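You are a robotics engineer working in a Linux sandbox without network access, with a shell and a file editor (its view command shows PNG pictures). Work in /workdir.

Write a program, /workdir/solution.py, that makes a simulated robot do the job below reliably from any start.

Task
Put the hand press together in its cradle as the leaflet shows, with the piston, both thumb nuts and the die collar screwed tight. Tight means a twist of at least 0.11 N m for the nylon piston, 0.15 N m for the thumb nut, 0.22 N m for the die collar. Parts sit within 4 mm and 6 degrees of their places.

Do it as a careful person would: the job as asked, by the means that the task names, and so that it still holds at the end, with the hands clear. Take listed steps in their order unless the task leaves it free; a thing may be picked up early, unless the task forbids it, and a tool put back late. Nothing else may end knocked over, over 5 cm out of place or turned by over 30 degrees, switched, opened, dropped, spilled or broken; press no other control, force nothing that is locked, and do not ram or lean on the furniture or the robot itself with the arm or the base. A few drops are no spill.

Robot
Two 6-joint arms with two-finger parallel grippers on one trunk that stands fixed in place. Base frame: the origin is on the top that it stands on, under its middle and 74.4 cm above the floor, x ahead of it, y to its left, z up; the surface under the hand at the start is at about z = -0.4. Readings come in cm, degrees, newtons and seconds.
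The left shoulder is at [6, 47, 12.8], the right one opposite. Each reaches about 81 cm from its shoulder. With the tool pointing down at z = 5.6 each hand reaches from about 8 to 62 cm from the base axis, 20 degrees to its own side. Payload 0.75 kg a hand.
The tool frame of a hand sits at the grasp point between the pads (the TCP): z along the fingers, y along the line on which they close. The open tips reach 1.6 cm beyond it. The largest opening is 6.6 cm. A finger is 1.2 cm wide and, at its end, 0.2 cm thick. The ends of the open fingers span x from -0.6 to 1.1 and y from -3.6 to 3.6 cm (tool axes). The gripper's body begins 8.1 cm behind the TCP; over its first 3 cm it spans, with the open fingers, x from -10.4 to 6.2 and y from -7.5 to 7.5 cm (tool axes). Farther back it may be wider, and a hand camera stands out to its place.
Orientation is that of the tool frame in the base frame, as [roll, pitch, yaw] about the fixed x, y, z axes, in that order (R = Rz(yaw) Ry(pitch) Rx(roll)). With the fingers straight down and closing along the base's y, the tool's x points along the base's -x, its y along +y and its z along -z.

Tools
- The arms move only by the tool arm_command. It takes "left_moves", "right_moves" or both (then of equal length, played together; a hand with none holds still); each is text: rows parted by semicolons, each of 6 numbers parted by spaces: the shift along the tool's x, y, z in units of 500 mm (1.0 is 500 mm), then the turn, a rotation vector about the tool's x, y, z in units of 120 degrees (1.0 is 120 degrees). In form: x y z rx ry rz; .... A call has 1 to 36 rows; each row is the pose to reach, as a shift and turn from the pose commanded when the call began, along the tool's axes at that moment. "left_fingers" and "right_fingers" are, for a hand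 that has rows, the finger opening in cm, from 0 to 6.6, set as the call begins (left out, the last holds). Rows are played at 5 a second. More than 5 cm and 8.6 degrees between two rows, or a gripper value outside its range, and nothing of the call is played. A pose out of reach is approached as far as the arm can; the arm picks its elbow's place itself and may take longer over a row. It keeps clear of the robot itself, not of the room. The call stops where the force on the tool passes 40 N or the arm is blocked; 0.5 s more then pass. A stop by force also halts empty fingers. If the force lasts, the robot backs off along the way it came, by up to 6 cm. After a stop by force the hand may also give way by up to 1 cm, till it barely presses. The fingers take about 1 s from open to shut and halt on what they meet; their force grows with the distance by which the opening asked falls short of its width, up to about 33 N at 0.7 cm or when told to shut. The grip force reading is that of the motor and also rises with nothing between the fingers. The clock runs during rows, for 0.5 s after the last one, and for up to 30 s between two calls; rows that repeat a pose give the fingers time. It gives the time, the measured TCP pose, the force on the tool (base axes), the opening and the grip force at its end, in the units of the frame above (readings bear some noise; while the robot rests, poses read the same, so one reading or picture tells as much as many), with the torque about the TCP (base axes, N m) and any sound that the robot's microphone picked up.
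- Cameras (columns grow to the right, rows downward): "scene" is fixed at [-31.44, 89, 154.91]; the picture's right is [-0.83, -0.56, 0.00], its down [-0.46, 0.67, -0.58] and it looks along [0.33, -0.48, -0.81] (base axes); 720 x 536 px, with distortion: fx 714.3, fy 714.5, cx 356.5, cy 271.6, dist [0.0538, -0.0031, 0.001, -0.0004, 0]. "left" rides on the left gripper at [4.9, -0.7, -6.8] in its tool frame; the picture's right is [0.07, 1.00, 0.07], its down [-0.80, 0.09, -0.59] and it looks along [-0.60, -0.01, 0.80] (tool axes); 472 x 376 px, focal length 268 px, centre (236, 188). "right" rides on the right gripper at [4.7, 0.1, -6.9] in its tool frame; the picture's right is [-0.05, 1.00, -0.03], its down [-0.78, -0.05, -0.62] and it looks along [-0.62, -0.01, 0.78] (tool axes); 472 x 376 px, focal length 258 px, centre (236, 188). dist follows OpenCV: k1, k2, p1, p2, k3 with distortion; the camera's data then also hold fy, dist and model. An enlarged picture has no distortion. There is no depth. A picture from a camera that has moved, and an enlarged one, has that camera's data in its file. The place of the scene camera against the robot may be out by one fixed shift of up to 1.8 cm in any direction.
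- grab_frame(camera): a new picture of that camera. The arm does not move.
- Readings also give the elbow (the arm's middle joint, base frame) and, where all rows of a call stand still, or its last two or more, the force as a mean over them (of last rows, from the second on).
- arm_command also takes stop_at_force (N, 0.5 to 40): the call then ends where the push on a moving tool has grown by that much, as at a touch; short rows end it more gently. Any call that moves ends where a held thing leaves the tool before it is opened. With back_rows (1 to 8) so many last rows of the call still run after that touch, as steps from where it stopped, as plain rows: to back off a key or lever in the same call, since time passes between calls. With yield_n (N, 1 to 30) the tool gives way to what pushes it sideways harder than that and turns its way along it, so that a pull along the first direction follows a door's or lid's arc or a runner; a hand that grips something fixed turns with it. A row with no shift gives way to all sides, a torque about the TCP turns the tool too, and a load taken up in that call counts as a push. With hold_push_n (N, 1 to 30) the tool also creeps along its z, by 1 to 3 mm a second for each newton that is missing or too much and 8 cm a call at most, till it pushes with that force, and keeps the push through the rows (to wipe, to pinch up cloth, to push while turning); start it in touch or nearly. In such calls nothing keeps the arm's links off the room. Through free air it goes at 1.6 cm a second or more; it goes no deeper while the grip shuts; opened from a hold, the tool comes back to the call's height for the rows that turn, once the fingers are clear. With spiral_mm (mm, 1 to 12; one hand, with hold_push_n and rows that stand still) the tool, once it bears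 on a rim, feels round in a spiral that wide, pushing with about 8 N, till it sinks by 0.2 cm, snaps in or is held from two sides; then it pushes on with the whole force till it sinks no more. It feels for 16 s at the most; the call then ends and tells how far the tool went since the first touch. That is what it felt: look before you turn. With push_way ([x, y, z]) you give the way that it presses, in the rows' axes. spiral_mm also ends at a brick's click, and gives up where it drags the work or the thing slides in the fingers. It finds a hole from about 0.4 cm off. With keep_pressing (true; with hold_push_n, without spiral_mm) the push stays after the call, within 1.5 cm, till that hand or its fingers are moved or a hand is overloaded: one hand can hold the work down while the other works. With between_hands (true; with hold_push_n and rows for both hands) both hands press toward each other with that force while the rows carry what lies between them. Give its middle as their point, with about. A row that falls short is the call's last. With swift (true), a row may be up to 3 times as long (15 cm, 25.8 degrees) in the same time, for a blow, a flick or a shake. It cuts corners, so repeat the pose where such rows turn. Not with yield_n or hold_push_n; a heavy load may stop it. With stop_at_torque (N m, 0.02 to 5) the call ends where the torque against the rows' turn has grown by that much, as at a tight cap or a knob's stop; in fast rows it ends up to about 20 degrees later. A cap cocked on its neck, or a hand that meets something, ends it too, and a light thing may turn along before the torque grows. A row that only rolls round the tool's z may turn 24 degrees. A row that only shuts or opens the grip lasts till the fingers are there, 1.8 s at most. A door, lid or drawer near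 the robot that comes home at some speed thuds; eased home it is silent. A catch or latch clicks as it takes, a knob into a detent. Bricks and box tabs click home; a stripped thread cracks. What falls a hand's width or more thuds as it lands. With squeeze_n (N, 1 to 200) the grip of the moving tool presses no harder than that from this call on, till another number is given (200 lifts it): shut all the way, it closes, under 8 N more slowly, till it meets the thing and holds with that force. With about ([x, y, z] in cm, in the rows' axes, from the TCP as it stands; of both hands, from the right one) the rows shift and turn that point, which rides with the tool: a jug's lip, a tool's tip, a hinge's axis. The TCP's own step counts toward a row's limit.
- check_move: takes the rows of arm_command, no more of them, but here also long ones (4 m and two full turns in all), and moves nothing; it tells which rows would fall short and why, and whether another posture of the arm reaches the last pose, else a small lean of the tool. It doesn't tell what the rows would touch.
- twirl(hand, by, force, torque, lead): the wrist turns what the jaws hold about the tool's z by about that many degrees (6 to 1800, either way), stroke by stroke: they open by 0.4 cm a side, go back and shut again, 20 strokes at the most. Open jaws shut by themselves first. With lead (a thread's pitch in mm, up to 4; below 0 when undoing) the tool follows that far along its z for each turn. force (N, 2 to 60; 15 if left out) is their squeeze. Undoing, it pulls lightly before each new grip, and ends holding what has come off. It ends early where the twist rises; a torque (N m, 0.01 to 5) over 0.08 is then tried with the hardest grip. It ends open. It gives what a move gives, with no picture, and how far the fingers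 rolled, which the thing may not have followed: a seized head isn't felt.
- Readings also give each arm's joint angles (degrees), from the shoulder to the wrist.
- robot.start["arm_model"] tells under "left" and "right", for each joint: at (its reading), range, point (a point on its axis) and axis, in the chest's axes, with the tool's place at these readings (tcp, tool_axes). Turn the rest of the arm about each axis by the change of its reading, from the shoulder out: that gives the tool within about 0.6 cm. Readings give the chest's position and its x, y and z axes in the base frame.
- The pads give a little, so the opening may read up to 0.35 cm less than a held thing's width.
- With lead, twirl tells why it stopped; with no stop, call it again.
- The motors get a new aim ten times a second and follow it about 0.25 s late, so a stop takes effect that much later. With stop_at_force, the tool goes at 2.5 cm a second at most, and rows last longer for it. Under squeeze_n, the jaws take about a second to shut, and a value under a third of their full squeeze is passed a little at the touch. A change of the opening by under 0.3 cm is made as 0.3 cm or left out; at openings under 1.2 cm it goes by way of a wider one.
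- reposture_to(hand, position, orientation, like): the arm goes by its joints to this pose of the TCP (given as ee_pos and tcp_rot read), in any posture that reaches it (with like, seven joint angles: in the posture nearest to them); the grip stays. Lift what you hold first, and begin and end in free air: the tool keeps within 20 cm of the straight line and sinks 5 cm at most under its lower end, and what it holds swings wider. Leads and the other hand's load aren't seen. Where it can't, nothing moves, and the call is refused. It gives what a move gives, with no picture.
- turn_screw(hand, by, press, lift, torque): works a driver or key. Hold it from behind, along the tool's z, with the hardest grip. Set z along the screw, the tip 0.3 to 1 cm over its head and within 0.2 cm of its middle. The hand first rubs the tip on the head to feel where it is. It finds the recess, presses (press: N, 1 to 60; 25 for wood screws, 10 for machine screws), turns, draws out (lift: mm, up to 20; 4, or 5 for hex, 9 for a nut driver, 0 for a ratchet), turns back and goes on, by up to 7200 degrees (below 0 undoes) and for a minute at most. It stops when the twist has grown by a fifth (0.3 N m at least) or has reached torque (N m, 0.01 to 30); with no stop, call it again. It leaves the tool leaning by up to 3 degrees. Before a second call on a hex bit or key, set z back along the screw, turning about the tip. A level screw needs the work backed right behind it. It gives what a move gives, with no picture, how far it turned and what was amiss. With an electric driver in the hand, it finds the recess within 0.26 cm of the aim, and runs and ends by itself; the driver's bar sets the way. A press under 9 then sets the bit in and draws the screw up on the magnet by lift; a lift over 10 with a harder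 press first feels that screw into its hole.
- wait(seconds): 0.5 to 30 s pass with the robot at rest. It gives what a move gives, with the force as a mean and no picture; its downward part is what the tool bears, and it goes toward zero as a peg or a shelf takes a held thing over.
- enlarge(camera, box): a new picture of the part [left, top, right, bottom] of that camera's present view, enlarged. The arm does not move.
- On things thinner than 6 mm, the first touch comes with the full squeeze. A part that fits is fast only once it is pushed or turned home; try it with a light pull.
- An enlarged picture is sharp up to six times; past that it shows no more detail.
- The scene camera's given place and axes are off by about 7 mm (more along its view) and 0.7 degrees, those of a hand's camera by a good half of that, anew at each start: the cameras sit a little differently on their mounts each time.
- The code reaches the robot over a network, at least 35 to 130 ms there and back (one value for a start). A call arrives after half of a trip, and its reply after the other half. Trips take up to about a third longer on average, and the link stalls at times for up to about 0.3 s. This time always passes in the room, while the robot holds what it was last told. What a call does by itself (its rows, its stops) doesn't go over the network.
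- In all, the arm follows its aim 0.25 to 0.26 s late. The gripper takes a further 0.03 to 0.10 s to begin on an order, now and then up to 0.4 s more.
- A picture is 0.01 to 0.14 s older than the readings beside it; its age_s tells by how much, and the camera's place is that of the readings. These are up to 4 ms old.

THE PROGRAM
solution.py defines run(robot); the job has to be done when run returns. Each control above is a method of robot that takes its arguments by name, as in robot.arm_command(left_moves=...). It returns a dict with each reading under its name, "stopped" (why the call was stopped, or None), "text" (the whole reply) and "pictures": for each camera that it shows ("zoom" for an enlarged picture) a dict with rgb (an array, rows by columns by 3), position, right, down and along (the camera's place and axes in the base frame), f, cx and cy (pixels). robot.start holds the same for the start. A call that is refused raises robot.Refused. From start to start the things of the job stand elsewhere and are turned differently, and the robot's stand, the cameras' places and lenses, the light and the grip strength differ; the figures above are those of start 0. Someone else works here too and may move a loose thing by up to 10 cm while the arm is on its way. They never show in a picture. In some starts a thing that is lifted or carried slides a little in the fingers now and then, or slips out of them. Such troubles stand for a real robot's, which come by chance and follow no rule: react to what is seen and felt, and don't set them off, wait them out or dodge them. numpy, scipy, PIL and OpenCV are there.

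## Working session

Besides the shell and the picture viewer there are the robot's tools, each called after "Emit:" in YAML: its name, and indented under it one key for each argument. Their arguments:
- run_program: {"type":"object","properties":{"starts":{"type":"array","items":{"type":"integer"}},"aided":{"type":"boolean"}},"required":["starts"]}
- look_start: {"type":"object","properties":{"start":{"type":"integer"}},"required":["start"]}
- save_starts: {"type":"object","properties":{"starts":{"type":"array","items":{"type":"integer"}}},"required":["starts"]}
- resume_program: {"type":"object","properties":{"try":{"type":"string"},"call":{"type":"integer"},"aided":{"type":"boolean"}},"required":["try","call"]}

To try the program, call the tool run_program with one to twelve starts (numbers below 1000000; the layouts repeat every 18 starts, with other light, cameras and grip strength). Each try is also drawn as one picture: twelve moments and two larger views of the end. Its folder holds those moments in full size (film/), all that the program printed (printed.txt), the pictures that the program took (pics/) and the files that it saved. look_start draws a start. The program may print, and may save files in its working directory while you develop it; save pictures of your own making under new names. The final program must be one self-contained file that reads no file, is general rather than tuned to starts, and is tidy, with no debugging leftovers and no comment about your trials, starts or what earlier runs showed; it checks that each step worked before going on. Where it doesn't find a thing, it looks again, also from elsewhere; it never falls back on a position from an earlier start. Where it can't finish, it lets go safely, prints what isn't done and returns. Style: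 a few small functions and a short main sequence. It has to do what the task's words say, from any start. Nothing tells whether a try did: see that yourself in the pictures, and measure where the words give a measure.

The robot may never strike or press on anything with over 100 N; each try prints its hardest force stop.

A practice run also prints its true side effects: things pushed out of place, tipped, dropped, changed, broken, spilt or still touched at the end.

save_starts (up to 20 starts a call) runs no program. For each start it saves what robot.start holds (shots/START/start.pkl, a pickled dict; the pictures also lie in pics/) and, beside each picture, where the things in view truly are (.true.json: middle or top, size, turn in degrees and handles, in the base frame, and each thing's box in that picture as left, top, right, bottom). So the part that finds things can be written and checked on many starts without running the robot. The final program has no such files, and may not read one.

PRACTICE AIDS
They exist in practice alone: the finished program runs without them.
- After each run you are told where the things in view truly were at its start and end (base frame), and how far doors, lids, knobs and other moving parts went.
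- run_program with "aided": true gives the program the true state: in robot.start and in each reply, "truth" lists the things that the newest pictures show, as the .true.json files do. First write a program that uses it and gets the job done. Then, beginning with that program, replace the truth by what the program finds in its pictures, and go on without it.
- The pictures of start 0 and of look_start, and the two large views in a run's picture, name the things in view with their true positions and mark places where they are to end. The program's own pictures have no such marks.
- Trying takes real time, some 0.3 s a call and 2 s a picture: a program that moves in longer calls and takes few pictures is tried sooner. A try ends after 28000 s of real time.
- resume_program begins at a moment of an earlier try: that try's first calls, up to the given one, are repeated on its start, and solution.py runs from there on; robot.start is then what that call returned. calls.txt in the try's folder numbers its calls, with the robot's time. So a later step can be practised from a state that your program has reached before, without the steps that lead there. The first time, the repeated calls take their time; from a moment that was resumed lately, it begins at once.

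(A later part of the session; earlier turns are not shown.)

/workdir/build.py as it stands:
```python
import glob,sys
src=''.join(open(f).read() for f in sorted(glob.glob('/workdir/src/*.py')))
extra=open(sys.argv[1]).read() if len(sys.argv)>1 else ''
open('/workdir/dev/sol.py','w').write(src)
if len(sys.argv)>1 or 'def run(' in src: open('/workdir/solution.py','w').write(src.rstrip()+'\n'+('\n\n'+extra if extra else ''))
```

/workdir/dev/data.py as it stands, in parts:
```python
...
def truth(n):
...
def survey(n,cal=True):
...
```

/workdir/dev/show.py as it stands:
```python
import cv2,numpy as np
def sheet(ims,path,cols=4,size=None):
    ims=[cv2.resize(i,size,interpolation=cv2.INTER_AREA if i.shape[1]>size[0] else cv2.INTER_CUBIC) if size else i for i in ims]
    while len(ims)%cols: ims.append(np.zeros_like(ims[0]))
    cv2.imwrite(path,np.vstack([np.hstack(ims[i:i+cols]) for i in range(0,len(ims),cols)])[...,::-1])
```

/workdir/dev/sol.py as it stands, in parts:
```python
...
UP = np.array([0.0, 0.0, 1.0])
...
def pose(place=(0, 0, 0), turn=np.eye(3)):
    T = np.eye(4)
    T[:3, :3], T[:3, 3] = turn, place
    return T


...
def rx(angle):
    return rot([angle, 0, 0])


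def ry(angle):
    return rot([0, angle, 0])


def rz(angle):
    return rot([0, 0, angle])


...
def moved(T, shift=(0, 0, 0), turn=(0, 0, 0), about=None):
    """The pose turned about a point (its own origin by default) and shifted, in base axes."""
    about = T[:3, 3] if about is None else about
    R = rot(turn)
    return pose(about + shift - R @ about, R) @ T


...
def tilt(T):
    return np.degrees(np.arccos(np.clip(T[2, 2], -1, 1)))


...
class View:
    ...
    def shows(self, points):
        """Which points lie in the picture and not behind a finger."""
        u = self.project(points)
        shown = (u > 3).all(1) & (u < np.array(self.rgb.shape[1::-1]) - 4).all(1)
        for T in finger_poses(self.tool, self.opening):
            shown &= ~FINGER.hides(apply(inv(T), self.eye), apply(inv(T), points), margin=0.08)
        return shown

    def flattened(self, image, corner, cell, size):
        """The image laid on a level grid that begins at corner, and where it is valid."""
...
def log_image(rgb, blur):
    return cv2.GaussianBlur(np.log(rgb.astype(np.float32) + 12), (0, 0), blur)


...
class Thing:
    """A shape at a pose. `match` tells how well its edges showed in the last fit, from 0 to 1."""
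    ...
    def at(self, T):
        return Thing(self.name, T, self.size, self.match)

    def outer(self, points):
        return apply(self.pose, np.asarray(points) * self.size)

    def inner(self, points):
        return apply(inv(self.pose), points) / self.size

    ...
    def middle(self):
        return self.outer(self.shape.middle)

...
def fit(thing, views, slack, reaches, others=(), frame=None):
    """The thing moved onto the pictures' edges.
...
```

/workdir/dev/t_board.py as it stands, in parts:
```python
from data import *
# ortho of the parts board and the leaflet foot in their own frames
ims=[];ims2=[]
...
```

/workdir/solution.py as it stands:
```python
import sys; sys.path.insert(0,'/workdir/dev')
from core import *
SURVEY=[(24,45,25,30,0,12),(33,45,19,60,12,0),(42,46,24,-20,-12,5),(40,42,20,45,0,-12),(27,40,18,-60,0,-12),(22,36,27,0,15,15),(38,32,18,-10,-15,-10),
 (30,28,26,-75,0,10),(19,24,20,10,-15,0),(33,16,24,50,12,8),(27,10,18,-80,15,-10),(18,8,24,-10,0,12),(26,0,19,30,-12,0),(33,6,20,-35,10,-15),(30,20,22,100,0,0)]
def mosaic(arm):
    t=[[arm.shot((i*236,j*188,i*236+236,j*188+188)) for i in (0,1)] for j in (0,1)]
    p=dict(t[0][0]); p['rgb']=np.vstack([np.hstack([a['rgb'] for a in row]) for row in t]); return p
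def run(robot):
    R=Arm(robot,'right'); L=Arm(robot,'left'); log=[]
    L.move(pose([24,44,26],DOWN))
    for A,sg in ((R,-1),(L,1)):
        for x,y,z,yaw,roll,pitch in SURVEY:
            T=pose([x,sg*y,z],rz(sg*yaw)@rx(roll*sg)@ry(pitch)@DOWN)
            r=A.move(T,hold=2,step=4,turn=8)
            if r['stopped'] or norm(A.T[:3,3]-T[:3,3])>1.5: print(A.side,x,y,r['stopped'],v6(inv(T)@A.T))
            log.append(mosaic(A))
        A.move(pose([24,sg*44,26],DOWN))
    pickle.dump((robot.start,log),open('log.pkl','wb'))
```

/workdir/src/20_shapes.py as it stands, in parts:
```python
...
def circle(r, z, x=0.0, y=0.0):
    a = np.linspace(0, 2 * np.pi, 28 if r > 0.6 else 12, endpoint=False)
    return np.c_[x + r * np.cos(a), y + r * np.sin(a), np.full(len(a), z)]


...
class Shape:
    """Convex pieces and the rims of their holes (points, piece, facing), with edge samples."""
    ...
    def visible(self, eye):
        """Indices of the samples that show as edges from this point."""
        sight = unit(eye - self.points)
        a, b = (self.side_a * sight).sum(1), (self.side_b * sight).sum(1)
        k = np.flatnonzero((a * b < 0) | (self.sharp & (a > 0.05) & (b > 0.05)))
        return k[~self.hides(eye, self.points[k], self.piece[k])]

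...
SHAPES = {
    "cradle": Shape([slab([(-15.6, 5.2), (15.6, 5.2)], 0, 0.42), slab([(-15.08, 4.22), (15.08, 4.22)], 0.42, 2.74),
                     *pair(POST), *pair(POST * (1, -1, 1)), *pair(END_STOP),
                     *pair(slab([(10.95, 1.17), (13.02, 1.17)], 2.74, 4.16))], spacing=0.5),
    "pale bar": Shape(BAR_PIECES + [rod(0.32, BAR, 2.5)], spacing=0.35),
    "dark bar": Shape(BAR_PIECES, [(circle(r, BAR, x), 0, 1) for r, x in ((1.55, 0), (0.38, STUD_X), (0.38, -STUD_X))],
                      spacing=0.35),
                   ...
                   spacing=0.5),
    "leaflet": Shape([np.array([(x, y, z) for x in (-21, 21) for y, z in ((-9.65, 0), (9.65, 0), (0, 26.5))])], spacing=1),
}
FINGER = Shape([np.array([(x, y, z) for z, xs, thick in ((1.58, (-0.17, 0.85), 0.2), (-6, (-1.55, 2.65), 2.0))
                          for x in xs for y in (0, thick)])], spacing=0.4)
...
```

View /tmp/o.png

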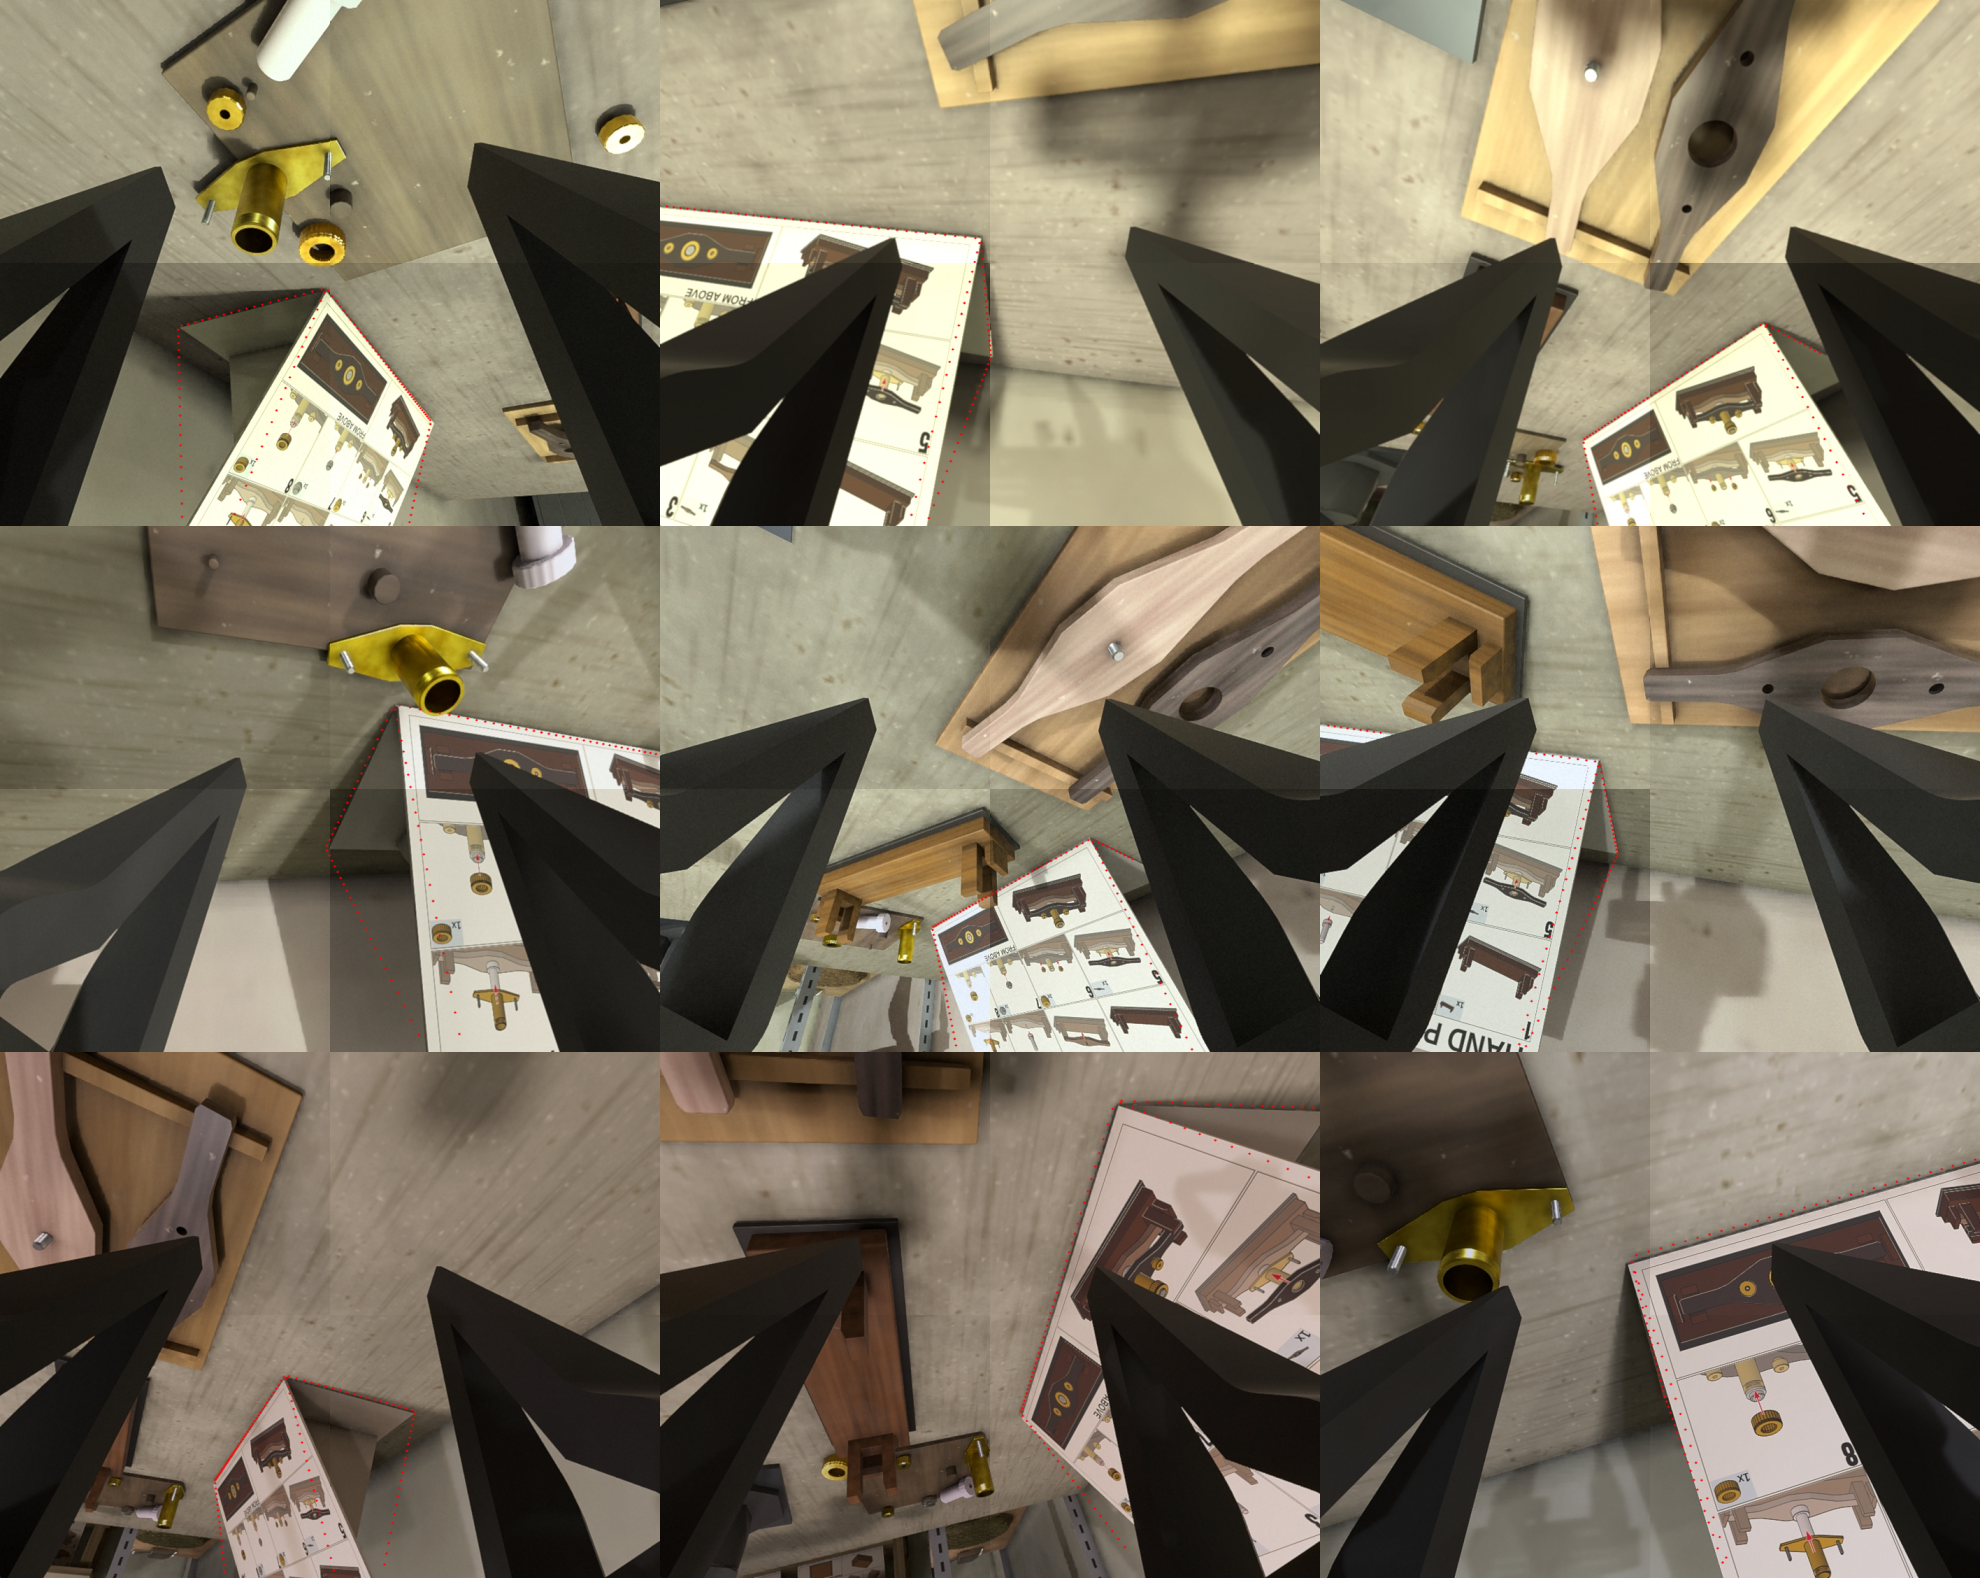

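```bash
cd /workdir; sed -i 's/(9.65, 0), (0, 26.5))/(9.65, 0), (5.5, 26.5))/' src/20_shapes.py
cat > src/55_search.py <<'E'
# ---------------------------------------------------------------- searching the bench

class EdgeField:
    """The level edges on which several views agree, height by height, as doubled-angle vectors on a grid."""

    def __init__(self, views, low, high, cell):
        self.views, self.low, self.cell = views, np.array(low, float), cell
        self.size = tuple(int(n) for n in np.subtract(high, low) / cell)
        self.shrink = 1 if cell < 0.3 else 2
        self.images = [log_image(view.rgb, 8 * cell).astype(np.float16) for view in views]
        self.levels = {}

    def level(self, z):
        if z not in self.levels:
            x, y = (self.low[k] + self.cell * np.arange(self.size[k], dtype=np.float32) for k in (0, 1))
            total, weights = 0, 0.02
            for view, image in zip(self.views, self.images):
                flat, valid = view.flattened(image.astype(np.float32), np.r_[self.low, z], self.cell, self.size)
                gx, gy = (cv2.Sobel(flat, -1, *d, scale=1 / 8) for d in ((1, 0), (0, 1)))
                a, b = (gx * gx - gy * gy).sum(2), 2 * (gx * gy).sum(2)
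                steep = 1 / (1 + ((x - view.eye[0]) ** 2 + (y[:, None] - view.eye[1]) ** 2) / (view.eye[2] - z) ** 2)
                weight = (cv2.erode(valid.astype(np.uint8), np.ones((3, 3))) * steep ** 2).astype(np.float32)
                total = total + np.dstack([a, b]) * (weight / (np.hypot(a, b) + 0.04 ** 2))[..., None]
                weights = weights + weight[..., None]
            self.levels[z] = total / weights
        return self.levels[z]

    def score(self, thing):
        """How well the outline of the thing, seen from above, fits at each shift."""
        k = thing.shape.visible(thing.inner(thing.middle + 60 * UP))
        points, along = thing.outer(thing.shape.points[k]), thing.shape.along[k] @ thing.pose[:3, :3].T
        vectors = -(along[:, 0] + 1j * along[:, 1]) ** 2 * thing.shape.length[k]
        cells = np.round(points[:, :2] / self.cell).astype(int)
        half, step = abs(cells).max(0), 4 * self.cell
        heights = np.round(points[:, 2] / step) * step
        total = 0
        for z in np.unique(heights):
            here = heights == z
            kernel = np.zeros(2 * half[::-1] + 1, np.complex64)
            np.add.at(kernel, tuple((cells[here] + half).T[::-1]), vectors[here])
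            for channel, part in zip(cv2.split(self.level(z)), (kernel.real, kernel.imag)):
                total = total + cv2.filter2D(channel, -1, part.copy(), borderType=cv2.BORDER_CONSTANT)
        return total / abs(vectors).sum()

    def candidates(self, guesses, count, apart):
        """The best few places for a thing, given guesses of its pose over the origin."""
        best, which = np.full(self.size[::-1], -1.0), np.zeros(self.size[::-1], int)
        for k, guess in enumerate(guesses):
            score = self.score(guess)
            which[score > best] = k
            best = np.maximum(best, score)
        found = []
        for _ in range(count):
            row, column = np.unravel_index(best.argmax(), best.shape)
            guess = guesses[which[row, column]]
            found.append(Thing(guess.name, moved(guess.pose, [*(self.low + self.cell * np.array([column, row])), 0]),
                               guess.size, best[row, column]))
            cv2.circle(best, (int(column), int(row)), int(apart / self.cell), -1, -1)
        return found


def resting(name, size, turn, height):
    """The thing turned like this over the origin, with its lowest point at this height."""
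    shape = SHAPES[name]
    place = -turn @ shape.middle * size
    place[2] = height - size * (shape.corners @ turn[2]).min()
    return Thing(name, pose(place, turn), size)


def nearest_views(views, thing, count):
    shown = [view for view in views if view.shows(thing.outer(thing.shape.points[::5])).mean() > 0.4]
    return sorted(shown, key=lambda view: norm(view.eye - thing.middle))[:count]


E
python3 build.py; cd dev; cat > t_big.py <<'E'
from data import *
for n in map(int,sys.argv[1:]):
    arms,views,z=survey(n); tr=truth(n); t0=time.time()
    F=EdgeField(views,(4,-72),(72,66),.4)
    def rep(name,tname,cs,slack,reaches):
        ts=[t for t in tr if tname in t['name']]; out=[]
        for c in cs:
            f=fit(c,nearest_views(views,c,6),slack,reaches)
            d=min(norm(f.middle[:2]-t['centre'][:2]) for t in ts) if ts else -1
            out.append((f,'%.2f>%.2f d%.1f'%(c.match,f.match,d)))
        print(n,name,' | '.join(o[1] for o in out),'t%.0f'%(time.time()-t0))
        return max((o[0] for o in out),key=lambda f:f.match)
    cs=F.candidates([resting('cradle',s,rz(a),z) for s in(.97,1.02,1.07) for a in range(0,180,3)],3,3)
    c=rep('cradle','cradle',cs,[1,1,.2,.3,.3,3,.05],[1,.7,.5,.3,.2]); s=c.size
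    print('   size %.3f true %.3f'%(s,[t for t in tr if t['kind']=='cradle'][0]['size'][0]/31.2))
    cs=F.candidates([resting('dark bar',s,rz(a),z+h) for h in(0,2) for a in range(0,180,3)],4,4)
    rep('dark','bar',cs,[1,1,.5,2,2,3,.001],[1,.7,.5,.3,.2])
    cs=F.candidates([resting('board',s,rz(a),z) for a in range(0,180,3)],3,3)
    rep('board','parts board',cs,[1,1,.1,.1,.1,3,.001],[1,.7,.5,.3,.2])
    cs=F.candidates([resting('leaflet',1,rz(a),z) for a in range(-130,-50,2)],3,3)
    rep('leaf','leaflet',cs,[2,2,.1,.1,.1,3,.001],[2,1,.7,.5])
E
export OMP_NUM_THREADS=1 OPENBLAS_NUM_THREADS=1; timeout 550 python3 t_big.py 117 121
```

```text
117 cradle 0.61>0.61 d0.2 | 0.50>0.36 d3.5 | 0.49>0.40 d3.7 t8
   size 1.026 true 1.019
117 dark 0.62>0.57 d0.5 | 0.56>0.71 d0.5 | 0.42>0.27 d38.1 | 0.41>0.24 d36.3 t9
117 board 0.54>0.44 d69.4 | 0.50>0.49 d65.0 | 0.49>0.56 d0.1 t10
117 leaf 0.53>0.86 d0.3 | 0.49>0.40 d18.4 | 0.45>0.39 d18.2 t17
121 cradle 0.53>0.63 d0.6 | 0.48>0.36 d3.2 | 0.43>0.36 d2.5 t8
   size 0.979 true 0.978
121 dark 0.78>0.70 d0.6 | 0.71>0.70 d0.6 | 0.44>0.27 d28.8 | 0.40>0.24 d24.5 t9
121 board 0.49>0.51 d0.4 | 0.47>0.34 d31.9 | 0.44>0.00 d78.6 t10
121 leaf 0.53>0.73 d0.6 | 0.47>0.45 d3.4 | 0.47>0.17 d19.0 t16
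```

```bash
cd /workdir/dev; cat > t_small.py <<'E'
from data import *
def turns(name):
    if name=='barrel': return [rz(a) for a in range(0,180,6)]
    if name=='piston': return [rz(a)@ry(96) for a in range(0,360,10)]+[np.eye(3)]
    return [np.eye(3),ry(180)]+[rz(a)@ry(90) for a in range(0,360,30)]
ims=[]
for n in map(int,sys.argv[2:]):
    arms,views,z=survey(n); tr=truth(n); t0=time.time(); s=[t for t in tr if t['kind']=='cradle'][0]['size'][0]/31.2
    vs=[v for v in views if v.eye[1]<15]
    F=EdgeField(vs,(8,-70),(62,2),.15)
    for name in ('barrel','piston','collar','die','nut'):
        ts=[t for t in tr if t['kind']==name]
        G=[resting(name,s,R,z+h) for R in turns(name) for h in(0,.78*s)]
        cs=F.candidates(G,5,1.5); out=[]
        for c in cs:
            f=fit(c,nearest_views(views,c,5),[.7,.7,.5,15,15,10,.001],[.6,.4,.3,.2,.15])
            d=min(norm(f.middle[:2]-t['centre'][:2]) for t in ts)
            out.append('%s%.2f>%.2f t%.0f'%('*' if d<1.2 else ' ',c.match,f.match,tilt(f.pose)))
        print(n,'%-6s'%name,[t['tilt'] for t in ts],' | '.join(out),'t%.0f'%(time.time()-t0),flush=True)
E
export OMP_NUM_THREADS=1 OPENBLAS_NUM_THREADS=1; (timeout 550 python3 t_small.py a 108 109 110 111 112 113 114 115 116 > /tmp/a.txt 2>&1 &  timeout 550 python3 t_small.py b 117 118 119 120 121 122 123 124 125 > /tmp/b.txt 2>&1; wait); cat /tmp/a.txt /tmp/b.txt
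```

```text
108 barrel [14]  0.35>0.15 t4 |  0.31>0.20 t7 | *0.31>0.45 t7 |  0.30>0.28 t7 |  0.29>0.22 t5 t8
108 piston [96] *0.72>0.75 t95 |  0.44>0.16 t1 |  0.41>0.24 t9 |  0.40>0.35 t86 |  0.38>0.35 t1 t15
108 collar [0] *0.92>0.72 t4 |  0.60>0.20 t148 |  0.56>0.27 t161 |  0.54>0.29 t89 |  0.53>0.31 t83 t16
108 die    [0]  0.81>0.39 t171 |  0.80>0.42 t171 |  0.71>0.42 t34 | *0.69>0.61 t177 |  0.49>0.24 t153 t17
108 nut    [0, 0] *0.89>0.70 t2 | *0.88>0.63 t3 |  0.76>0.56 t4 |  0.42>0.24 t76 |  0.41>0.29 t166 t19
109 barrel [0] *0.68>0.72 t0 |  0.30>0.16 t5 |  0.28>0.14 t4 |  0.28>0.16 t6 |  0.27>0.24 t3 t7
109 piston [96] *0.65>0.80 t96 |  0.48>0.17 t0 |  0.47>0.37 t3 |  0.42>0.49 t83 |  0.39>0.31 t95 t14
109 collar [20] *0.74>0.75 t20 |  0.61>0.30 t158 |  0.52>0.24 t16 |  0.51>0.22 t152 |  0.42>0.33 t85 t16
109 die    [0]  0.84>0.43 t171 |  0.76>0.42 t172 | *0.67>0.73 t0 |  0.55>0.49 t159 |  0.43>0.24 t148 t18
109 nut    [0, 0] *0.88>0.68 t3 | *0.87>0.75 t1 |  0.67>0.58 t18 |  0.47>0.32 t170 |  0.41>0.54 t22 t18
110 barrel [0] *0.75>0.75 t0 |  0.32>0.15 t5 |  0.30>0.24 t4 |  0.29>0.30 t5 |  0.28>0.22 t2 t7
110 piston [96] *0.73>0.80 t95 |  0.52>0.41 t3 |  0.49>0.28 t1 |  0.41>0.34 t89 |  0.33>0.27 t95 t14
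110 collar [0] *0.88>0.78 t1 |  0.46>0.23 t164 |  0.46>0.19 t89 |  0.46>0.18 t79 |  0.44>0.27 t73 t16
110 die    [0]  0.78>0.51 t177 |  0.73>0.48 t171 |  0.64>0.41 t26 | *0.63>0.62 t179 |  0.51>0.29 t97 t17
110 nut    [0, 0] *0.86>0.79 t2 | *0.82>0.74 t0 |  0.70>0.56 t2 |  0.46>0.24 t80 |  0.45>0.55 t11 t18
111 barrel [0] *0.72>0.73 t0 |  0.29>0.15 t4 |  0.29>0.20 t3 |  0.28>0.24 t7 |  0.28>0.17 t4 t7
111 piston [96] *0.71>0.69 t96 |  0.49>0.38 t0 |  0.45>0.32 t87 |  0.36>0.23 t2 |  0.33>0.25 t105 t14
111 collar [14] *0.70>0.78 t15 |  0.54>0.30 t152 |  0.53>0.41 t91 |  0.51>0.32 t93 |  0.50>0.26 t4 t16
111 die    [0]  0.83>0.44 t173 |  0.79>0.46 t172 | *0.62>0.71 t179 |  0.61>0.60 t169 |  0.50>0.19 t91 t17
111 nut    [0, 0] *0.90>0.77 t2 | *0.89>0.74 t1 |  0.62>0.66 t13 |  0.44>0.39 t176 |  0.40>0.31 t166 t18
112 barrel [0] *0.73>0.75 t0 |  0.33>0.29 t5 |  0.31>0.35 t4 |  0.31>0.26 t4 |  0.30>0.23 t2 t7
112 piston [96] *0.73>0.79 t95 |  0.59>0.47 t3 |  0.40>0.41 t87 |  0.36>0.29 t4 |  0.36>0.29 t87 t15
112 collar [0] *0.85>0.85 t2 |  0.58>0.38 t154 |  0.56>0.46 t90 | *0.51>0.48 t166 |  0.49>0.28 t95 t16
112 die    [0]  0.76>0.44 t157 |  0.76>0.48 t175 |  0.65>0.57 t179 | *0.57>0.69 t1 |  0.55>0.22 t98 t17
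112 nut    [0, 0] *0.84>0.77 t2 | *0.83>0.78 t2 |  0.75>0.65 t1 |  0.51>0.40 t28 |  0.45>0.51 t17 t18
113 barrel [0] *0.75>0.76 t0 |  0.30>0.17 t1 |  0.30>0.26 t5 |  0.30>0.20 t8 |  0.29>0.23 t8 t8
113 piston [105]  0.54>0.47 t5 | *0.47>0.72 t104 |  0.38>0.21 t98 |  0.37>0.19 t4 |  0.36>0.26 t88 t15
113 collar [0] *0.85>0.68 t2 |  0.55>0.27 t161 |  0.49>0.30 t87 |  0.47>0.33 t87 |  0.46>0.37 t87 t16
113 die    [0]  0.73>0.45 t177 |  0.70>0.47 t173 | *0.70>0.68 t3 |  0.62>0.48 t177 |  0.46>0.13 t81 t18
113 nut    [0, 0] *0.80>0.70 t2 | *0.80>0.67 t3 |  0.74>0.57 t2 |  0.44>0.41 t19 |  0.41>0.35 t40 t18
114 barrel [0] *0.71>0.73 t0 |  0.32>0.22 t4 |  0.32>0.32 t2 |  0.32>0.31 t3 |  0.31>0.32 t4 t8
114 piston [90] *0.64>0.76 t90 |  0.49>0.20 t6 |  0.48>0.41 t4 |  0.41>0.33 t4 | *0.41>0.41 t91 t14
114 collar [0] *0.85>0.79 t1 |  0.58>0.30 t156 |  0.53>0.25 t79 |  0.47>0.39 t89 |  0.45>0.15 t91 t16
114 die    [0]  0.77>0.45 t176 | *0.76>0.73 t179 |  0.71>0.49 t178 |  0.64>0.51 t175 |  0.48>0.26 t55 t17
114 nut    [0, 0] *0.86>0.75 t2 | *0.81>0.70 t2 |  0.70>0.64 t7 |  0.57>0.54 t25 |  0.50>0.39 t88 t18
115 barrel [6] *0.59>0.77 t6 |  0.31>0.23 t3 |  0.29>0.33 t1 |  0.28>0.21 t5 |  0.28>0.25 t4 t7
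115 piston [96] *0.64>0.77 t96 |  0.40>0.40 t0 |  0.38>0.31 t96 |  0.36>0.27 t95 | *0.36>0.38 t86 t14
115 collar [0] *0.82>0.78 t0 |  0.64>0.31 t155 |  0.48>0.31 t96 |  0.47>0.29 t7 |  0.44>0.30 t93 t16
115 die    [0]  0.80>0.48 t175 |  0.73>0.50 t176 | *0.71>0.73 t1 |  0.57>0.57 t174 |  0.50>0.21 t99 t17
115 nut    [0, 0] *0.86>0.75 t2 | *0.82>0.76 t1 |  0.65>0.63 t3 |  0.50>0.40 t165 |  0.49>0.53 t20 t18
116 barrel [0] *0.66>0.61 t1 |  0.34>0.22 t2 |  0.32>0.19 t8 |  0.27>0.24 t6 |  0.27>0.18 t3 t8
116 piston [95] *0.60>0.49 t93 |  0.45>0.37 t3 |  0.43>0.27 t6 |  0.37>0.19 t6 |  0.30>0.28 t84 t14
116 collar [0] *0.88>0.70 t1 |  0.52>0.13 t76 |  0.46>0.24 t12 |  0.45>0.36 t85 |  0.45>0.15 t165 t16
116 die    [36]  0.77>0.38 t173 |  0.76>0.38 t159 |  0.65>0.40 t172 |  0.47>0.22 t90 |  0.43>0.36 t101 t17
116 nut    [0, 0] *0.86>0.72 t1 | *0.79>0.56 t2 |  0.70>0.57 t6 |  0.46>0.20 t81 |  0.42>0.12 t74 t18
117 barrel [0] *0.70>0.71 t0 |  0.35>0.22 t8 |  0.29>0.14 t4 |  0.28>0.15 t5 |  0.27>0.23 t6 t8
117 piston [96] *0.69>0.75 t96 |  0.48>0.37 t4 |  0.43>0.40 t85 |  0.40>0.21 t103 |  0.36>0.20 t97 t15
117 collar [0] *0.87>0.74 t1 |  0.60>0.25 t150 |  0.50>0.16 t88 |  0.47>0.28 t11 |  0.47>0.30 t85 t17
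117 die    [0]  0.77>0.44 t174 |  0.75>0.42 t175 | *0.73>0.68 t1 |  0.65>0.44 t163 |  0.46>0.13 t102 t18
117 nut    [0, 0] *0.87>0.67 t2 | *0.85>0.71 t1 |  0.71>0.57 t2 |  0.49>0.43 t174 |  0.45>0.48 t99 t19
118 barrel [0] *0.70>0.76 t0 |  0.31>0.27 t5 |  0.30>0.21 t6 |  0.29>0.25 t4 |  0.28>0.27 t2 t8
118 piston [104]  0.51>0.44 t4 | *0.39>0.81 t104 |  0.36>0.28 t98 |  0.35>0.22 t6 |  0.34>0.33 t88 t16
118 collar [0] *0.90>0.85 t1 |  0.60>0.32 t159 |  0.50>0.38 t87 |  0.45>0.33 t93 |  0.44>0.20 t101 t18
118 die    [0]  0.79>0.48 t176 |  0.74>0.53 t165 | *0.73>0.68 t178 |  0.55>0.47 t163 |  0.50>0.24 t75 t19
118 nut    [0, 90] *0.83>0.83 t1 |  0.75>0.64 t3 |  0.45>0.24 t70 |  0.43>0.61 t26 |  0.42>0.19 t80 t20
119 barrel [0] *0.67>0.75 t0 |  0.30>0.25 t4 |  0.28>0.20 t2 |  0.27>0.18 t4 |  0.27>0.25 t3 t8
119 piston [96] *0.62>0.73 t95 |  0.48>0.37 t2 |  0.37>0.17 t99 |  0.37>0.31 t6 |  0.36>0.25 t93 t15
119 collar [0] *0.91>0.72 t1 |  0.58>0.26 t147 |  0.47>0.19 t91 |  0.46>0.31 t84 |  0.45>0.25 t90 t16
119 die    [0] *0.71>0.68 t2 |  0.70>0.36 t171 |  0.63>0.42 t169 |  0.61>0.47 t169 |  0.53>0.20 t86 t17
119 nut    [0, 0] *0.86>0.71 t2 | *0.86>0.75 t2 |  0.73>0.58 t4 |  0.46>0.46 t179 |  0.42>0.32 t9 t18
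120 barrel [0] *0.57>0.80 t0 |  0.31>0.20 t3 |  0.31>0.30 t2 |  0.31>0.21 t4 |  0.30>0.34 t2 t7
120 piston [105] *0.57>0.80 t104 |  0.52>0.40 t1 |  0.38>0.33 t105 |  0.35>0.34 t88 |  0.33>0.37 t76 t15
120 collar [13] *0.75>0.77 t13 |  0.56>0.26 t145 |  0.54>0.36 t159 |  0.48>0.38 t32 |  0.43>0.24 t97 t16
120 die    [0]  0.82>0.40 t7 |  0.79>0.42 t10 | *0.68>0.75 t178 |  0.60>0.55 t21 |  0.46>0.22 t68 t18
120 nut    [0, 0] *0.84>0.77 t2 | *0.75>0.82 t1 |  0.57>0.57 t7 |  0.44>0.55 t173 |  0.40>0.41 t29 t18
121 barrel [0] *0.63>0.74 t0 |  0.35>0.20 t7 |  0.31>0.17 t4 |  0.30>0.20 t5 |  0.28>0.28 t4 t7
121 piston [96] *0.61>0.73 t96 |  0.55>0.41 t1 |  0.40>0.28 t2 |  0.33>0.25 t84 |  0.33>0.23 t87 t14
121 collar [0] *0.94>0.80 t1 |  0.49>0.24 t17 |  0.48>0.34 t97 |  0.43>0.25 t94 |  0.42>0.25 t92 t16
121 die    [0]  0.75>0.45 t176 |  0.69>0.41 t173 | *0.66>0.70 t2 |  0.65>0.45 t160 |  0.46>0.25 t82 t17
121 nut    [0, 0] *0.84>0.69 t4 | *0.82>0.75 t3 |  0.76>0.65 t1 |  0.46>0.52 t26 |  0.44>0.28 t59 t18
122 barrel [0] *0.74>0.77 t0 |  0.32>0.21 t7 |  0.30>0.19 t4 |  0.29>0.27 t4 |  0.27>0.28 t6 t8
122 piston [96] *0.72>0.81 t96 |  0.46>0.50 t85 |  0.43>0.43 t4 |  0.38>0.28 t4 |  0.35>0.18 t95 t15
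122 collar [14] *0.83>0.80 t15 |  0.64>0.31 t167 |  0.53>0.27 t28 |  0.50>0.26 t17 |  0.47>0.18 t84 t17
122 die    [0]  0.82>0.47 t173 |  0.79>0.49 t173 | *0.75>0.76 t179 |  0.64>0.37 t150 |  0.47>0.21 t150 t18
122 nut    [0, 0] *0.87>0.77 t2 | *0.80>0.79 t4 |  0.68>0.55 t9 |  0.50>0.27 t167 |  0.47>0.41 t92 t19
123 barrel [0] *0.71>0.74 t0 |  0.34>0.21 t4 |  0.33>0.17 t3 |  0.33>0.15 t4 |  0.32>0.21 t2 t8
123 piston [96] *0.76>0.71 t96 |  0.52>0.33 t2 | *0.43>0.36 t84 |  0.40>0.30 t6 |  0.40>0.27 t97 t15
123 collar [0] *0.90>0.76 t0 |  0.55>0.37 t88 |  0.48>0.31 t88 |  0.46>0.30 t89 |  0.45>0.27 t160 t17
123 die    [0]  0.69>0.44 t174 |  0.65>0.42 t169 |  0.62>0.46 t171 | *0.56>0.71 t179 |  0.47>0.32 t102 t18
123 nut    [0, 0] *0.80>0.73 t2 | *0.79>0.79 t2 |  0.76>0.61 t7 |  0.42>0.27 t160 |  0.39>0.22 t69 t19
124 barrel [0] *0.71>0.71 t0 |  0.32>0.19 t5 |  0.30>0.21 t6 |  0.30>0.13 t8 |  0.30>0.23 t3 t8
124 piston [96] *0.66>0.74 t95 |  0.53>0.36 t5 |  0.51>0.25 t4 |  0.40>0.27 t7 | *0.36>0.41 t93 t15
124 collar [0] *0.90>0.64 t4 |  0.54>0.24 t153 |  0.52>0.23 t26 |  0.51>0.24 t90 |  0.49>0.22 t16 t17
124 die    [0]  0.78>0.41 t153 |  0.73>0.39 t174 | *0.70>0.58 t1 |  0.67>0.40 t162 |  0.44>0.23 t100 t18
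124 nut    [0, 0] *0.86>0.73 t3 | *0.82>0.70 t2 |  0.71>0.55 t6 |  0.48>0.48 t6 |  0.44>0.32 t171 t19
125 barrel [0] *0.70>0.69 t0 |  0.28>0.18 t5 |  0.26>0.20 t4 |  0.26>0.14 t1 |  0.25>0.15 t3 t8
125 piston [96] *0.68>0.80 t95 |  0.55>0.41 t3 |  0.42>0.28 t4 |  0.38>0.43 t94 |  0.38>0.23 t3 t15
125 collar [0] *0.91>0.81 t1 |  0.63>0.28 t157 |  0.49>0.17 t86 |  0.48>0.22 t13 |  0.47>0.35 t89 t17
125 die    [0] *0.78>0.78 t1 |  0.74>0.44 t171 |  0.69>0.45 t176 |  0.61>0.36 t150 |  0.45>0.29 t102 t18
125 nut    [0, 0] *0.85>0.78 t1 | *0.82>0.63 t2 |  0.75>0.60 t3 |  0.49>0.54 t16 |  0.44>0.32 t12 t19
```

```bash
cd /workdir; cat > src/55_search.py <<'E'
# ---------------------------------------------------------------- searching the bench

class Map:
    """What several views agree on, height by height: level edges, as doubled-angle vectors, and yellowness."""

    def __init__(self, views, low, high, cell):
        self.views, self.low, self.cell = views, np.array(low, float), cell
        self.size = tuple(int(n) for n in np.subtract(high, low) / cell)
        self.x, self.y = np.meshgrid(*(self.low[k] + cell * np.arange(self.size[k]) for k in (0, 1)))
        self.images = [log_image(view.rgb, 8 * cell).astype(np.float16) for view in views]
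        self.levels = {}

    def level(self, z):
        if z not in self.levels:
            total, weights = 0, 0.02
            for view, image in zip(self.views, self.images):
                flat, valid = view.flattened(image.astype(np.float32), np.r_[self.low, z], self.cell, self.size)
                gx, gy = (cv2.Sobel(flat, -1, *d, scale=1 / 8) for d in ((1, 0), (0, 1)))
                a, b = (gx * gx - gy * gy).sum(2), 2 * (gx * gy).sum(2)
                strength = np.hypot(a, b) + 0.04 ** 2
                slant = np.hypot(self.x - view.eye[0], self.y - view.eye[1]) / (view.eye[2] - z)
                weight = (cv2.erode(valid.astype(np.uint8), np.ones((3, 3))) / (1 + slant ** 2) ** 2).astype(np.float32)
                total = total + np.array([a / strength, b / strength, flat @ np.float32([0.5, 0.5, -1])]) * weight
                weights = weights + weight
            self.levels[z] = total / weights
        return self.levels[z]

    def outline_fit(self, thing):
        """How well the outline of the thing, seen from above, fits at each shift."""
        k = thing.shape.visible(thing.inner(thing.middle + 60 * UP))
        points, along = thing.outer(thing.shape.points[k]), thing.shape.along[k] @ thing.pose[:3, :3].T
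        vectors = -(along[:, 0] + 1j * along[:, 1]) ** 2 * thing.shape.length[k]
        cells = np.round(points[:, :2] / self.cell).astype(int)
        half, step = abs(cells).max(0), 4 * self.cell
        heights = np.round(points[:, 2] / step) * step
        total = 0
        for z in np.unique(heights):
            kernel = np.zeros(2 * half[::-1] + 1, np.complex64)
            np.add.at(kernel, tuple((cells[heights == z] + half).T[::-1]), vectors[heights == z])
            for channel, part in zip(self.level(z), (kernel.real, kernel.imag)):
                total = total + cv2.filter2D(channel, -1, part.copy(), borderType=cv2.BORDER_CONSTANT)
        return total / abs(vectors).sum()

    def colour_fit(self, thing):
        """How much each place stands out from its surroundings in the thing's colour."""
        yellow = self.level(4 * self.cell * np.round(thing.middle[2] / 4 / self.cell))[2]
        spot, around = (cv2.GaussianBlur(yellow, (0, 0), r / self.cell) for r in (0.8, 2.5))
        return np.clip(TINTS.get(thing.name, 0) * (spot - around), -0.3, 0.3)

    def candidates(self, guesses, known, count=3):
        """The likeliest few places for a thing, each with its likeliest guesses and its colour's fit."""
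        scores = np.array([self.outline_fit(guess) for guess in guesses], np.float16)
        colour = self.colour_fit(guesses[0])
        best = cv2.dilate(scores.max(0).astype(np.float32), np.ones((3, 3))) + colour
        for other in known:
            outline = (other.outer(other.shape.corners)[:, :2] - self.low) / self.cell
            cv2.fillConvexPoly(best, cv2.convexHull(outline.astype(np.int32)), -1)
        for _ in range(count):
            row, column = np.unravel_index(best.argmax(), best.shape)
            near = np.hypot(self.x - self.x[row, column], self.y - self.y[row, column]) < 4 * self.cell
            local, places = scores[:, near], np.c_[self.x[near], self.y[near], 0 * self.x[near]]
            yield [guesses[k].at(moved(guesses[k].pose, places[local[k].argmax()]))
                   for k in np.argsort(-local.max(1))[:5]], colour[row, column]
            cv2.circle(best, (int(column), int(row)), 10, -1, -1)


def resting(name, size, turn, height):
    """The thing turned like this over the origin, with its lowest point at this height."""
    shape = SHAPES[name]
    place = -turn @ shape.middle * size
    place[2] = height - size * (shape.corners @ turn[2]).min()
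    return Thing(name, pose(place, turn), size)


def guesses_for(name, size, table):
    """The ways in which a thing may be lying on the bench."""
    def spun(step, tilts=(0,), span=360):
        return [rz(a) @ ry(t) for t in tilts for a in range(0, span, step)]

    if name == "cradle":
        return [resting(name, s, turn, table) for s in (0.96, 1.0, 1.04, 1.08) for turn in spun(3, span=180)]
    turns, heights = {
        "leaflet": ([rz(a) for a in range(-130, -50, 2)], [0]),
        "board": ([rz(a) for a in range(-150, -20, 3)], [0]),
        "pale bar": (spun(3, span=180), [0, 2]),
        "dark bar": (spun(3, span=180), [0, 2]),
        "barrel": (spun(6, span=180) + [turn @ rx(12) for turn in spun(10)], [0, 0.8]),
        "piston": (spun(360) + spun(10, (90, 96, 104)), [0, 0.5]),
    }.get(name, (spun(360, (0, 180)) + spun(30, (20, 38, 90)), [0, 0.8]))
    return [resting(name, size, turn, table + height) for turn in turns for height in heights]


def nearest_views(views, thing, count):
    share = np.array([view.shows(thing.outer(thing.shape.points[::5])).mean() for view in views])
    distance = np.array([norm(view.eye - thing.middle) for view in views])
    return [views[k] for k in np.argsort(-share / distance)[:count] if share[k] > 0.2]


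def search(name, size, table, chart, known):
    """The best match on the map for a thing, away from the known ones."""
    slack = SLACK.get(name, [0.7, 0.7, 0.5, 12, 12, 10, 0.001])
    reaches = chart.cell * np.array([3, 2.5, 2, 1.3, 1, 0.7])
    found = []
    for guesses, colour in chart.candidates(guesses_for(name, size, table), known):
        views = nearest_views(chart.views, guesses[0], 5)
        found += [(fit(guess, views, slack, reaches), colour) for guess in guesses[:5 if name in TINTS else 1]]
    return max(found, key=lambda f: f[0].match + f[1] + 0.04 * f[0].pose[2, 2])[0]


E
python3 - <<'E'
p='/workdir/src/20_shapes.py'; s=open(p).read()
s=s.replace('''FINGER = Shape(''','''TINTS = {"barrel": 0.5, "collar": 1, "nut": 1, "piston": -2, "die": -3}
SLACK = {"cradle": [1, 1, 0.2, 0.3, 0.3, 3, 0.05], "board": [1, 1, 0.2, 0.3, 0.3, 3, 0.001],
         "leaflet": [2, 2, 0.2, 0.3, 0.3, 3, 0.001]}
FINGER = Shape(''')
open(p,'w').write(s)
E
python3 build.py; cd dev; cat > t_all.py <<'E'
from data import *
for n in map(int,sys.argv[1:]):
    arms,views,z=survey(n); tr=truth(n); t0=time.time()
    M=Map(views,(4,-72),(72,66),.4); known=[]
    known.append(search('cradle',1,z,M,known)); s=known[0].size
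    known.append(search('leaflet',1,z,M,known))
    for name in('dark bar','pale bar'): known.append(search(name,s,z,M,known))
    board=search('board',s,z,Map([v for v in views if v.eye[1]<15],(4,-72),(72,0),.4),known)
    M=Map([v for v in views if v.eye[1]<15],(8,-70),(62,2),.15)
    for name in('barrel','piston','collar','nut','nut','die'): known.append(search(name,s,z,M,known))
    out=[]
    for f in known+[board]:
        ts=[t for t in tr if t['kind']==f.name or(not t['kind'] and {'board':'parts board'}.get(f.name,f.name) in t['name'])] or [dict(centre=[0,0,0],tilt=0)]
        t=min(ts,key=lambda t:norm(f.middle-t['centre'])); d=norm(f.middle-t['centre']); dt=tilt(f.pose)-t['tilt']
        out.append('%s %.2f'%(f.name[:4],f.match)+(' D%.1f'%d if d>.8 else '')+(' T%.0f'%dt if abs(dt)>5 else ''))
    print(n,'s%+.3f'%(s-[t for t in tr if t['kind']=='cradle'][0]['size'][0]/31.2),' | '.join(out),'t%.0f'%(time.time()-t0),flush=True)
    pickle.dump([(f.name,f.pose,f.size,f.match) for f in known+[board]],open(f'cal/things{n}.pkl','wb'))
E
export OMP_NUM_THREADS=1 OPENBLAS_NUM_THREADS=1; (timeout 570 python3 t_all.py 108 109 110 111 112 113 114 115 116 > /tmp/a.txt 2>&1 &  timeout 570 python3 t_all.py 117 118 119 120 121 122 123 124 125 > /tmp/b.txt 2>&1; wait); cat /tmp/a.txt /tmp/b.txt
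```

```text
108 s-0.001 crad 0.64 | leaf 0.56 D21.2 | dark 0.68 | pale 0.74 | barr 0.66 | pist 0.76 | coll 0.73 | nut 0.67 T6 | nut 0.70 | die 0.63 | boar 0.58 t74
109 s-0.005 crad 0.61 | leaf 0.67 | dark 0.61 D11.6 | pale 0.53 D11.9 | barr 0.72 | pist 0.80 | coll 0.75 | nut 0.76 | nut 0.76 | die 0.70 | boar 0.66 t77
110 s+0.002 crad 0.67 | leaf 0.58 | dark 0.71 | pale 0.78 | barr 0.75 | pist 0.80 | coll 0.78 | nut 0.79 | nut 0.74 | die 0.73 | boar 0.68 t74
111 s+0.000 crad 0.64 | leaf 0.71 | dark 0.69 D10.4 | pale 0.59 D10.7 | barr 0.73 | pist 0.69 | coll 0.79 | nut 0.74 | nut 0.77 | die 0.65 | boar 0.60 t75
112 s+0.002 crad 0.76 | leaf 0.72 D64.4 | dark 0.74 | pale 0.75 | barr 0.75 | pist 0.80 | coll 0.85 | nut 0.80 | nut 0.77 | die 0.69 | boar 0.69 t73
113 s+0.001 crad 0.66 | leaf 0.60 D0.9 | dark 0.70 | pale 0.65 | barr 0.76 | pist 0.73 | coll 0.72 | nut 0.67 | nut 0.67 | die 0.69 | boar 0.63 t73
114 s-0.003 crad 0.63 | leaf 0.83 | dark 0.75 D11.2 | pale 0.71 D11.0 | barr 0.73 | pist 0.75 D0.8 | coll 0.78 D0.9 | nut 0.76 D0.9 | nut 0.71 | die 0.74 | boar 0.64 t72
117 s+0.007 crad 0.64 | leaf 0.67 | dark 0.71 | pale 0.60 | barr 0.71 | pist 0.77 | coll 0.74 | nut 0.70 | nut 0.66 | die 0.69 | boar 0.58 t78
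118 s-0.001 crad 0.72 | leaf 0.58 D1.0 | dark 0.71 D0.8 | pale 0.70 D0.8 | barr 0.79 | pist 0.77 | coll 0.85 | nut 0.83 | nut 0.60 T-66 | die 0.72 | boar 0.67 t77
119 s-0.005 crad 0.68 | leaf 0.73 D1.0 | dark 0.78 | pale 0.84 | barr 0.74 D0.8 | pist 0.76 D0.9 | coll 0.72 D0.9 | nut 0.77 | nut 0.74 D0.9 | die 0.67 D0.9 | boar 0.63 D0.8 t77
120 s-0.010 crad 0.62 | leaf 0.57 | dark 0.68 | pale 0.77 | barr 0.76 | pist 0.78 | coll 0.81 | nut 0.82 | nut 0.78 | die 0.77 | boar 0.63 t74
121 s+0.003 crad 0.63 | leaf 0.60 | dark 0.70 D9.7 | pale 0.66 D8.5 | barr 0.75 | pist 0.73 | coll 0.78 | nut 0.75 | nut 0.67 | die 0.70 | boar 0.50 t73
122 s+0.003 crad 0.65 | leaf 0.60 D0.9 | dark 0.76 | pale 0.84 | barr 0.78 | pist 0.81 | coll 0.80 | nut 0.78 | nut 0.77 | die 0.77 | boar 0.59 t75
123 s-0.002 crad 0.75 | leaf 0.66 | dark 0.77 | pale 0.83 | barr 0.74 | pist 0.71 | coll 0.75 | nut 0.78 | nut 0.76 | die 0.75 | boar 0.64 t76
```

```bash
cd /workdir/dev; export OMP_NUM_THREADS=1 OPENBLAS_NUM_THREADS=1; python3 -m cProfile -s tottime t_all.py 124 | head -24 | cut -c1-150; python3 -c "import cv2; print(cv2.__version__, cv2.getNumThreads())"
```

```text
124 s+0.001 crad 0.71 | leaf 0.78 | dark 0.74 | pale 0.69 | barr 0.74 | pist 0.74 | coll 0.59 | nut 0.72 | nut 0.66 | die 0.58 | boar 0.57 t74
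         2784665 function calls (2767806 primitive calls) in 74.531 seconds

   Ordered by: internal time

   ncalls  tottime  percall  cumtime  percall filename:lineno(function)
    12200   57.562    0.005   57.562    0.005 {filter2D}
   106318    3.519    0.000    3.519    0.000 {method 'reduce' of 'numpy.ufunc' objects}
    54665    3.166    0.000    3.166    0.000 {method 'astype' of 'numpy.ndarray' objects}
     1620    1.306    0.001    1.306    0.001 {warpPerspective}
     6111    1.259    0.000    8.029    0.001 sol.py:526(level)
     1218    0.951    0.001   67.626    0.056 sol.py:541(outline_fit)
    12048    0.867    0.000    1.439    0.000 sol.py:137(hides)
     3182    0.815    0.000    0.815    0.000 {GaussianBlur}
    43525    0.453    0.000    0.453    0.000 {built-in method numpy.array}
     3090    0.411    0.000    1.791    0.001 sol.py:461(edge_peaks)
      105    0.330    0.003    4.164    0.040 sol.py:481(fit)
     1620    0.293    0.000    0.293    0.000 {Sobel}
     3160    0.268    0.000    1.167    0.000 sol.py:334(log_image)
    12360    0.185    0.000    0.382    0.000 sol.py:471(<genexpr>)
     9270    0.183    0.000    0.183    0.000 {remap}
     4308    0.156    0.000    1.498    0.000 sol.py:148(visible)
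      810    0.146    0.000    1.619    0.002 sol.py:239(flattened)
    32133    0.132    0.000    0.139    0.000 sol.py:57(apply)
4.12.0 2
```

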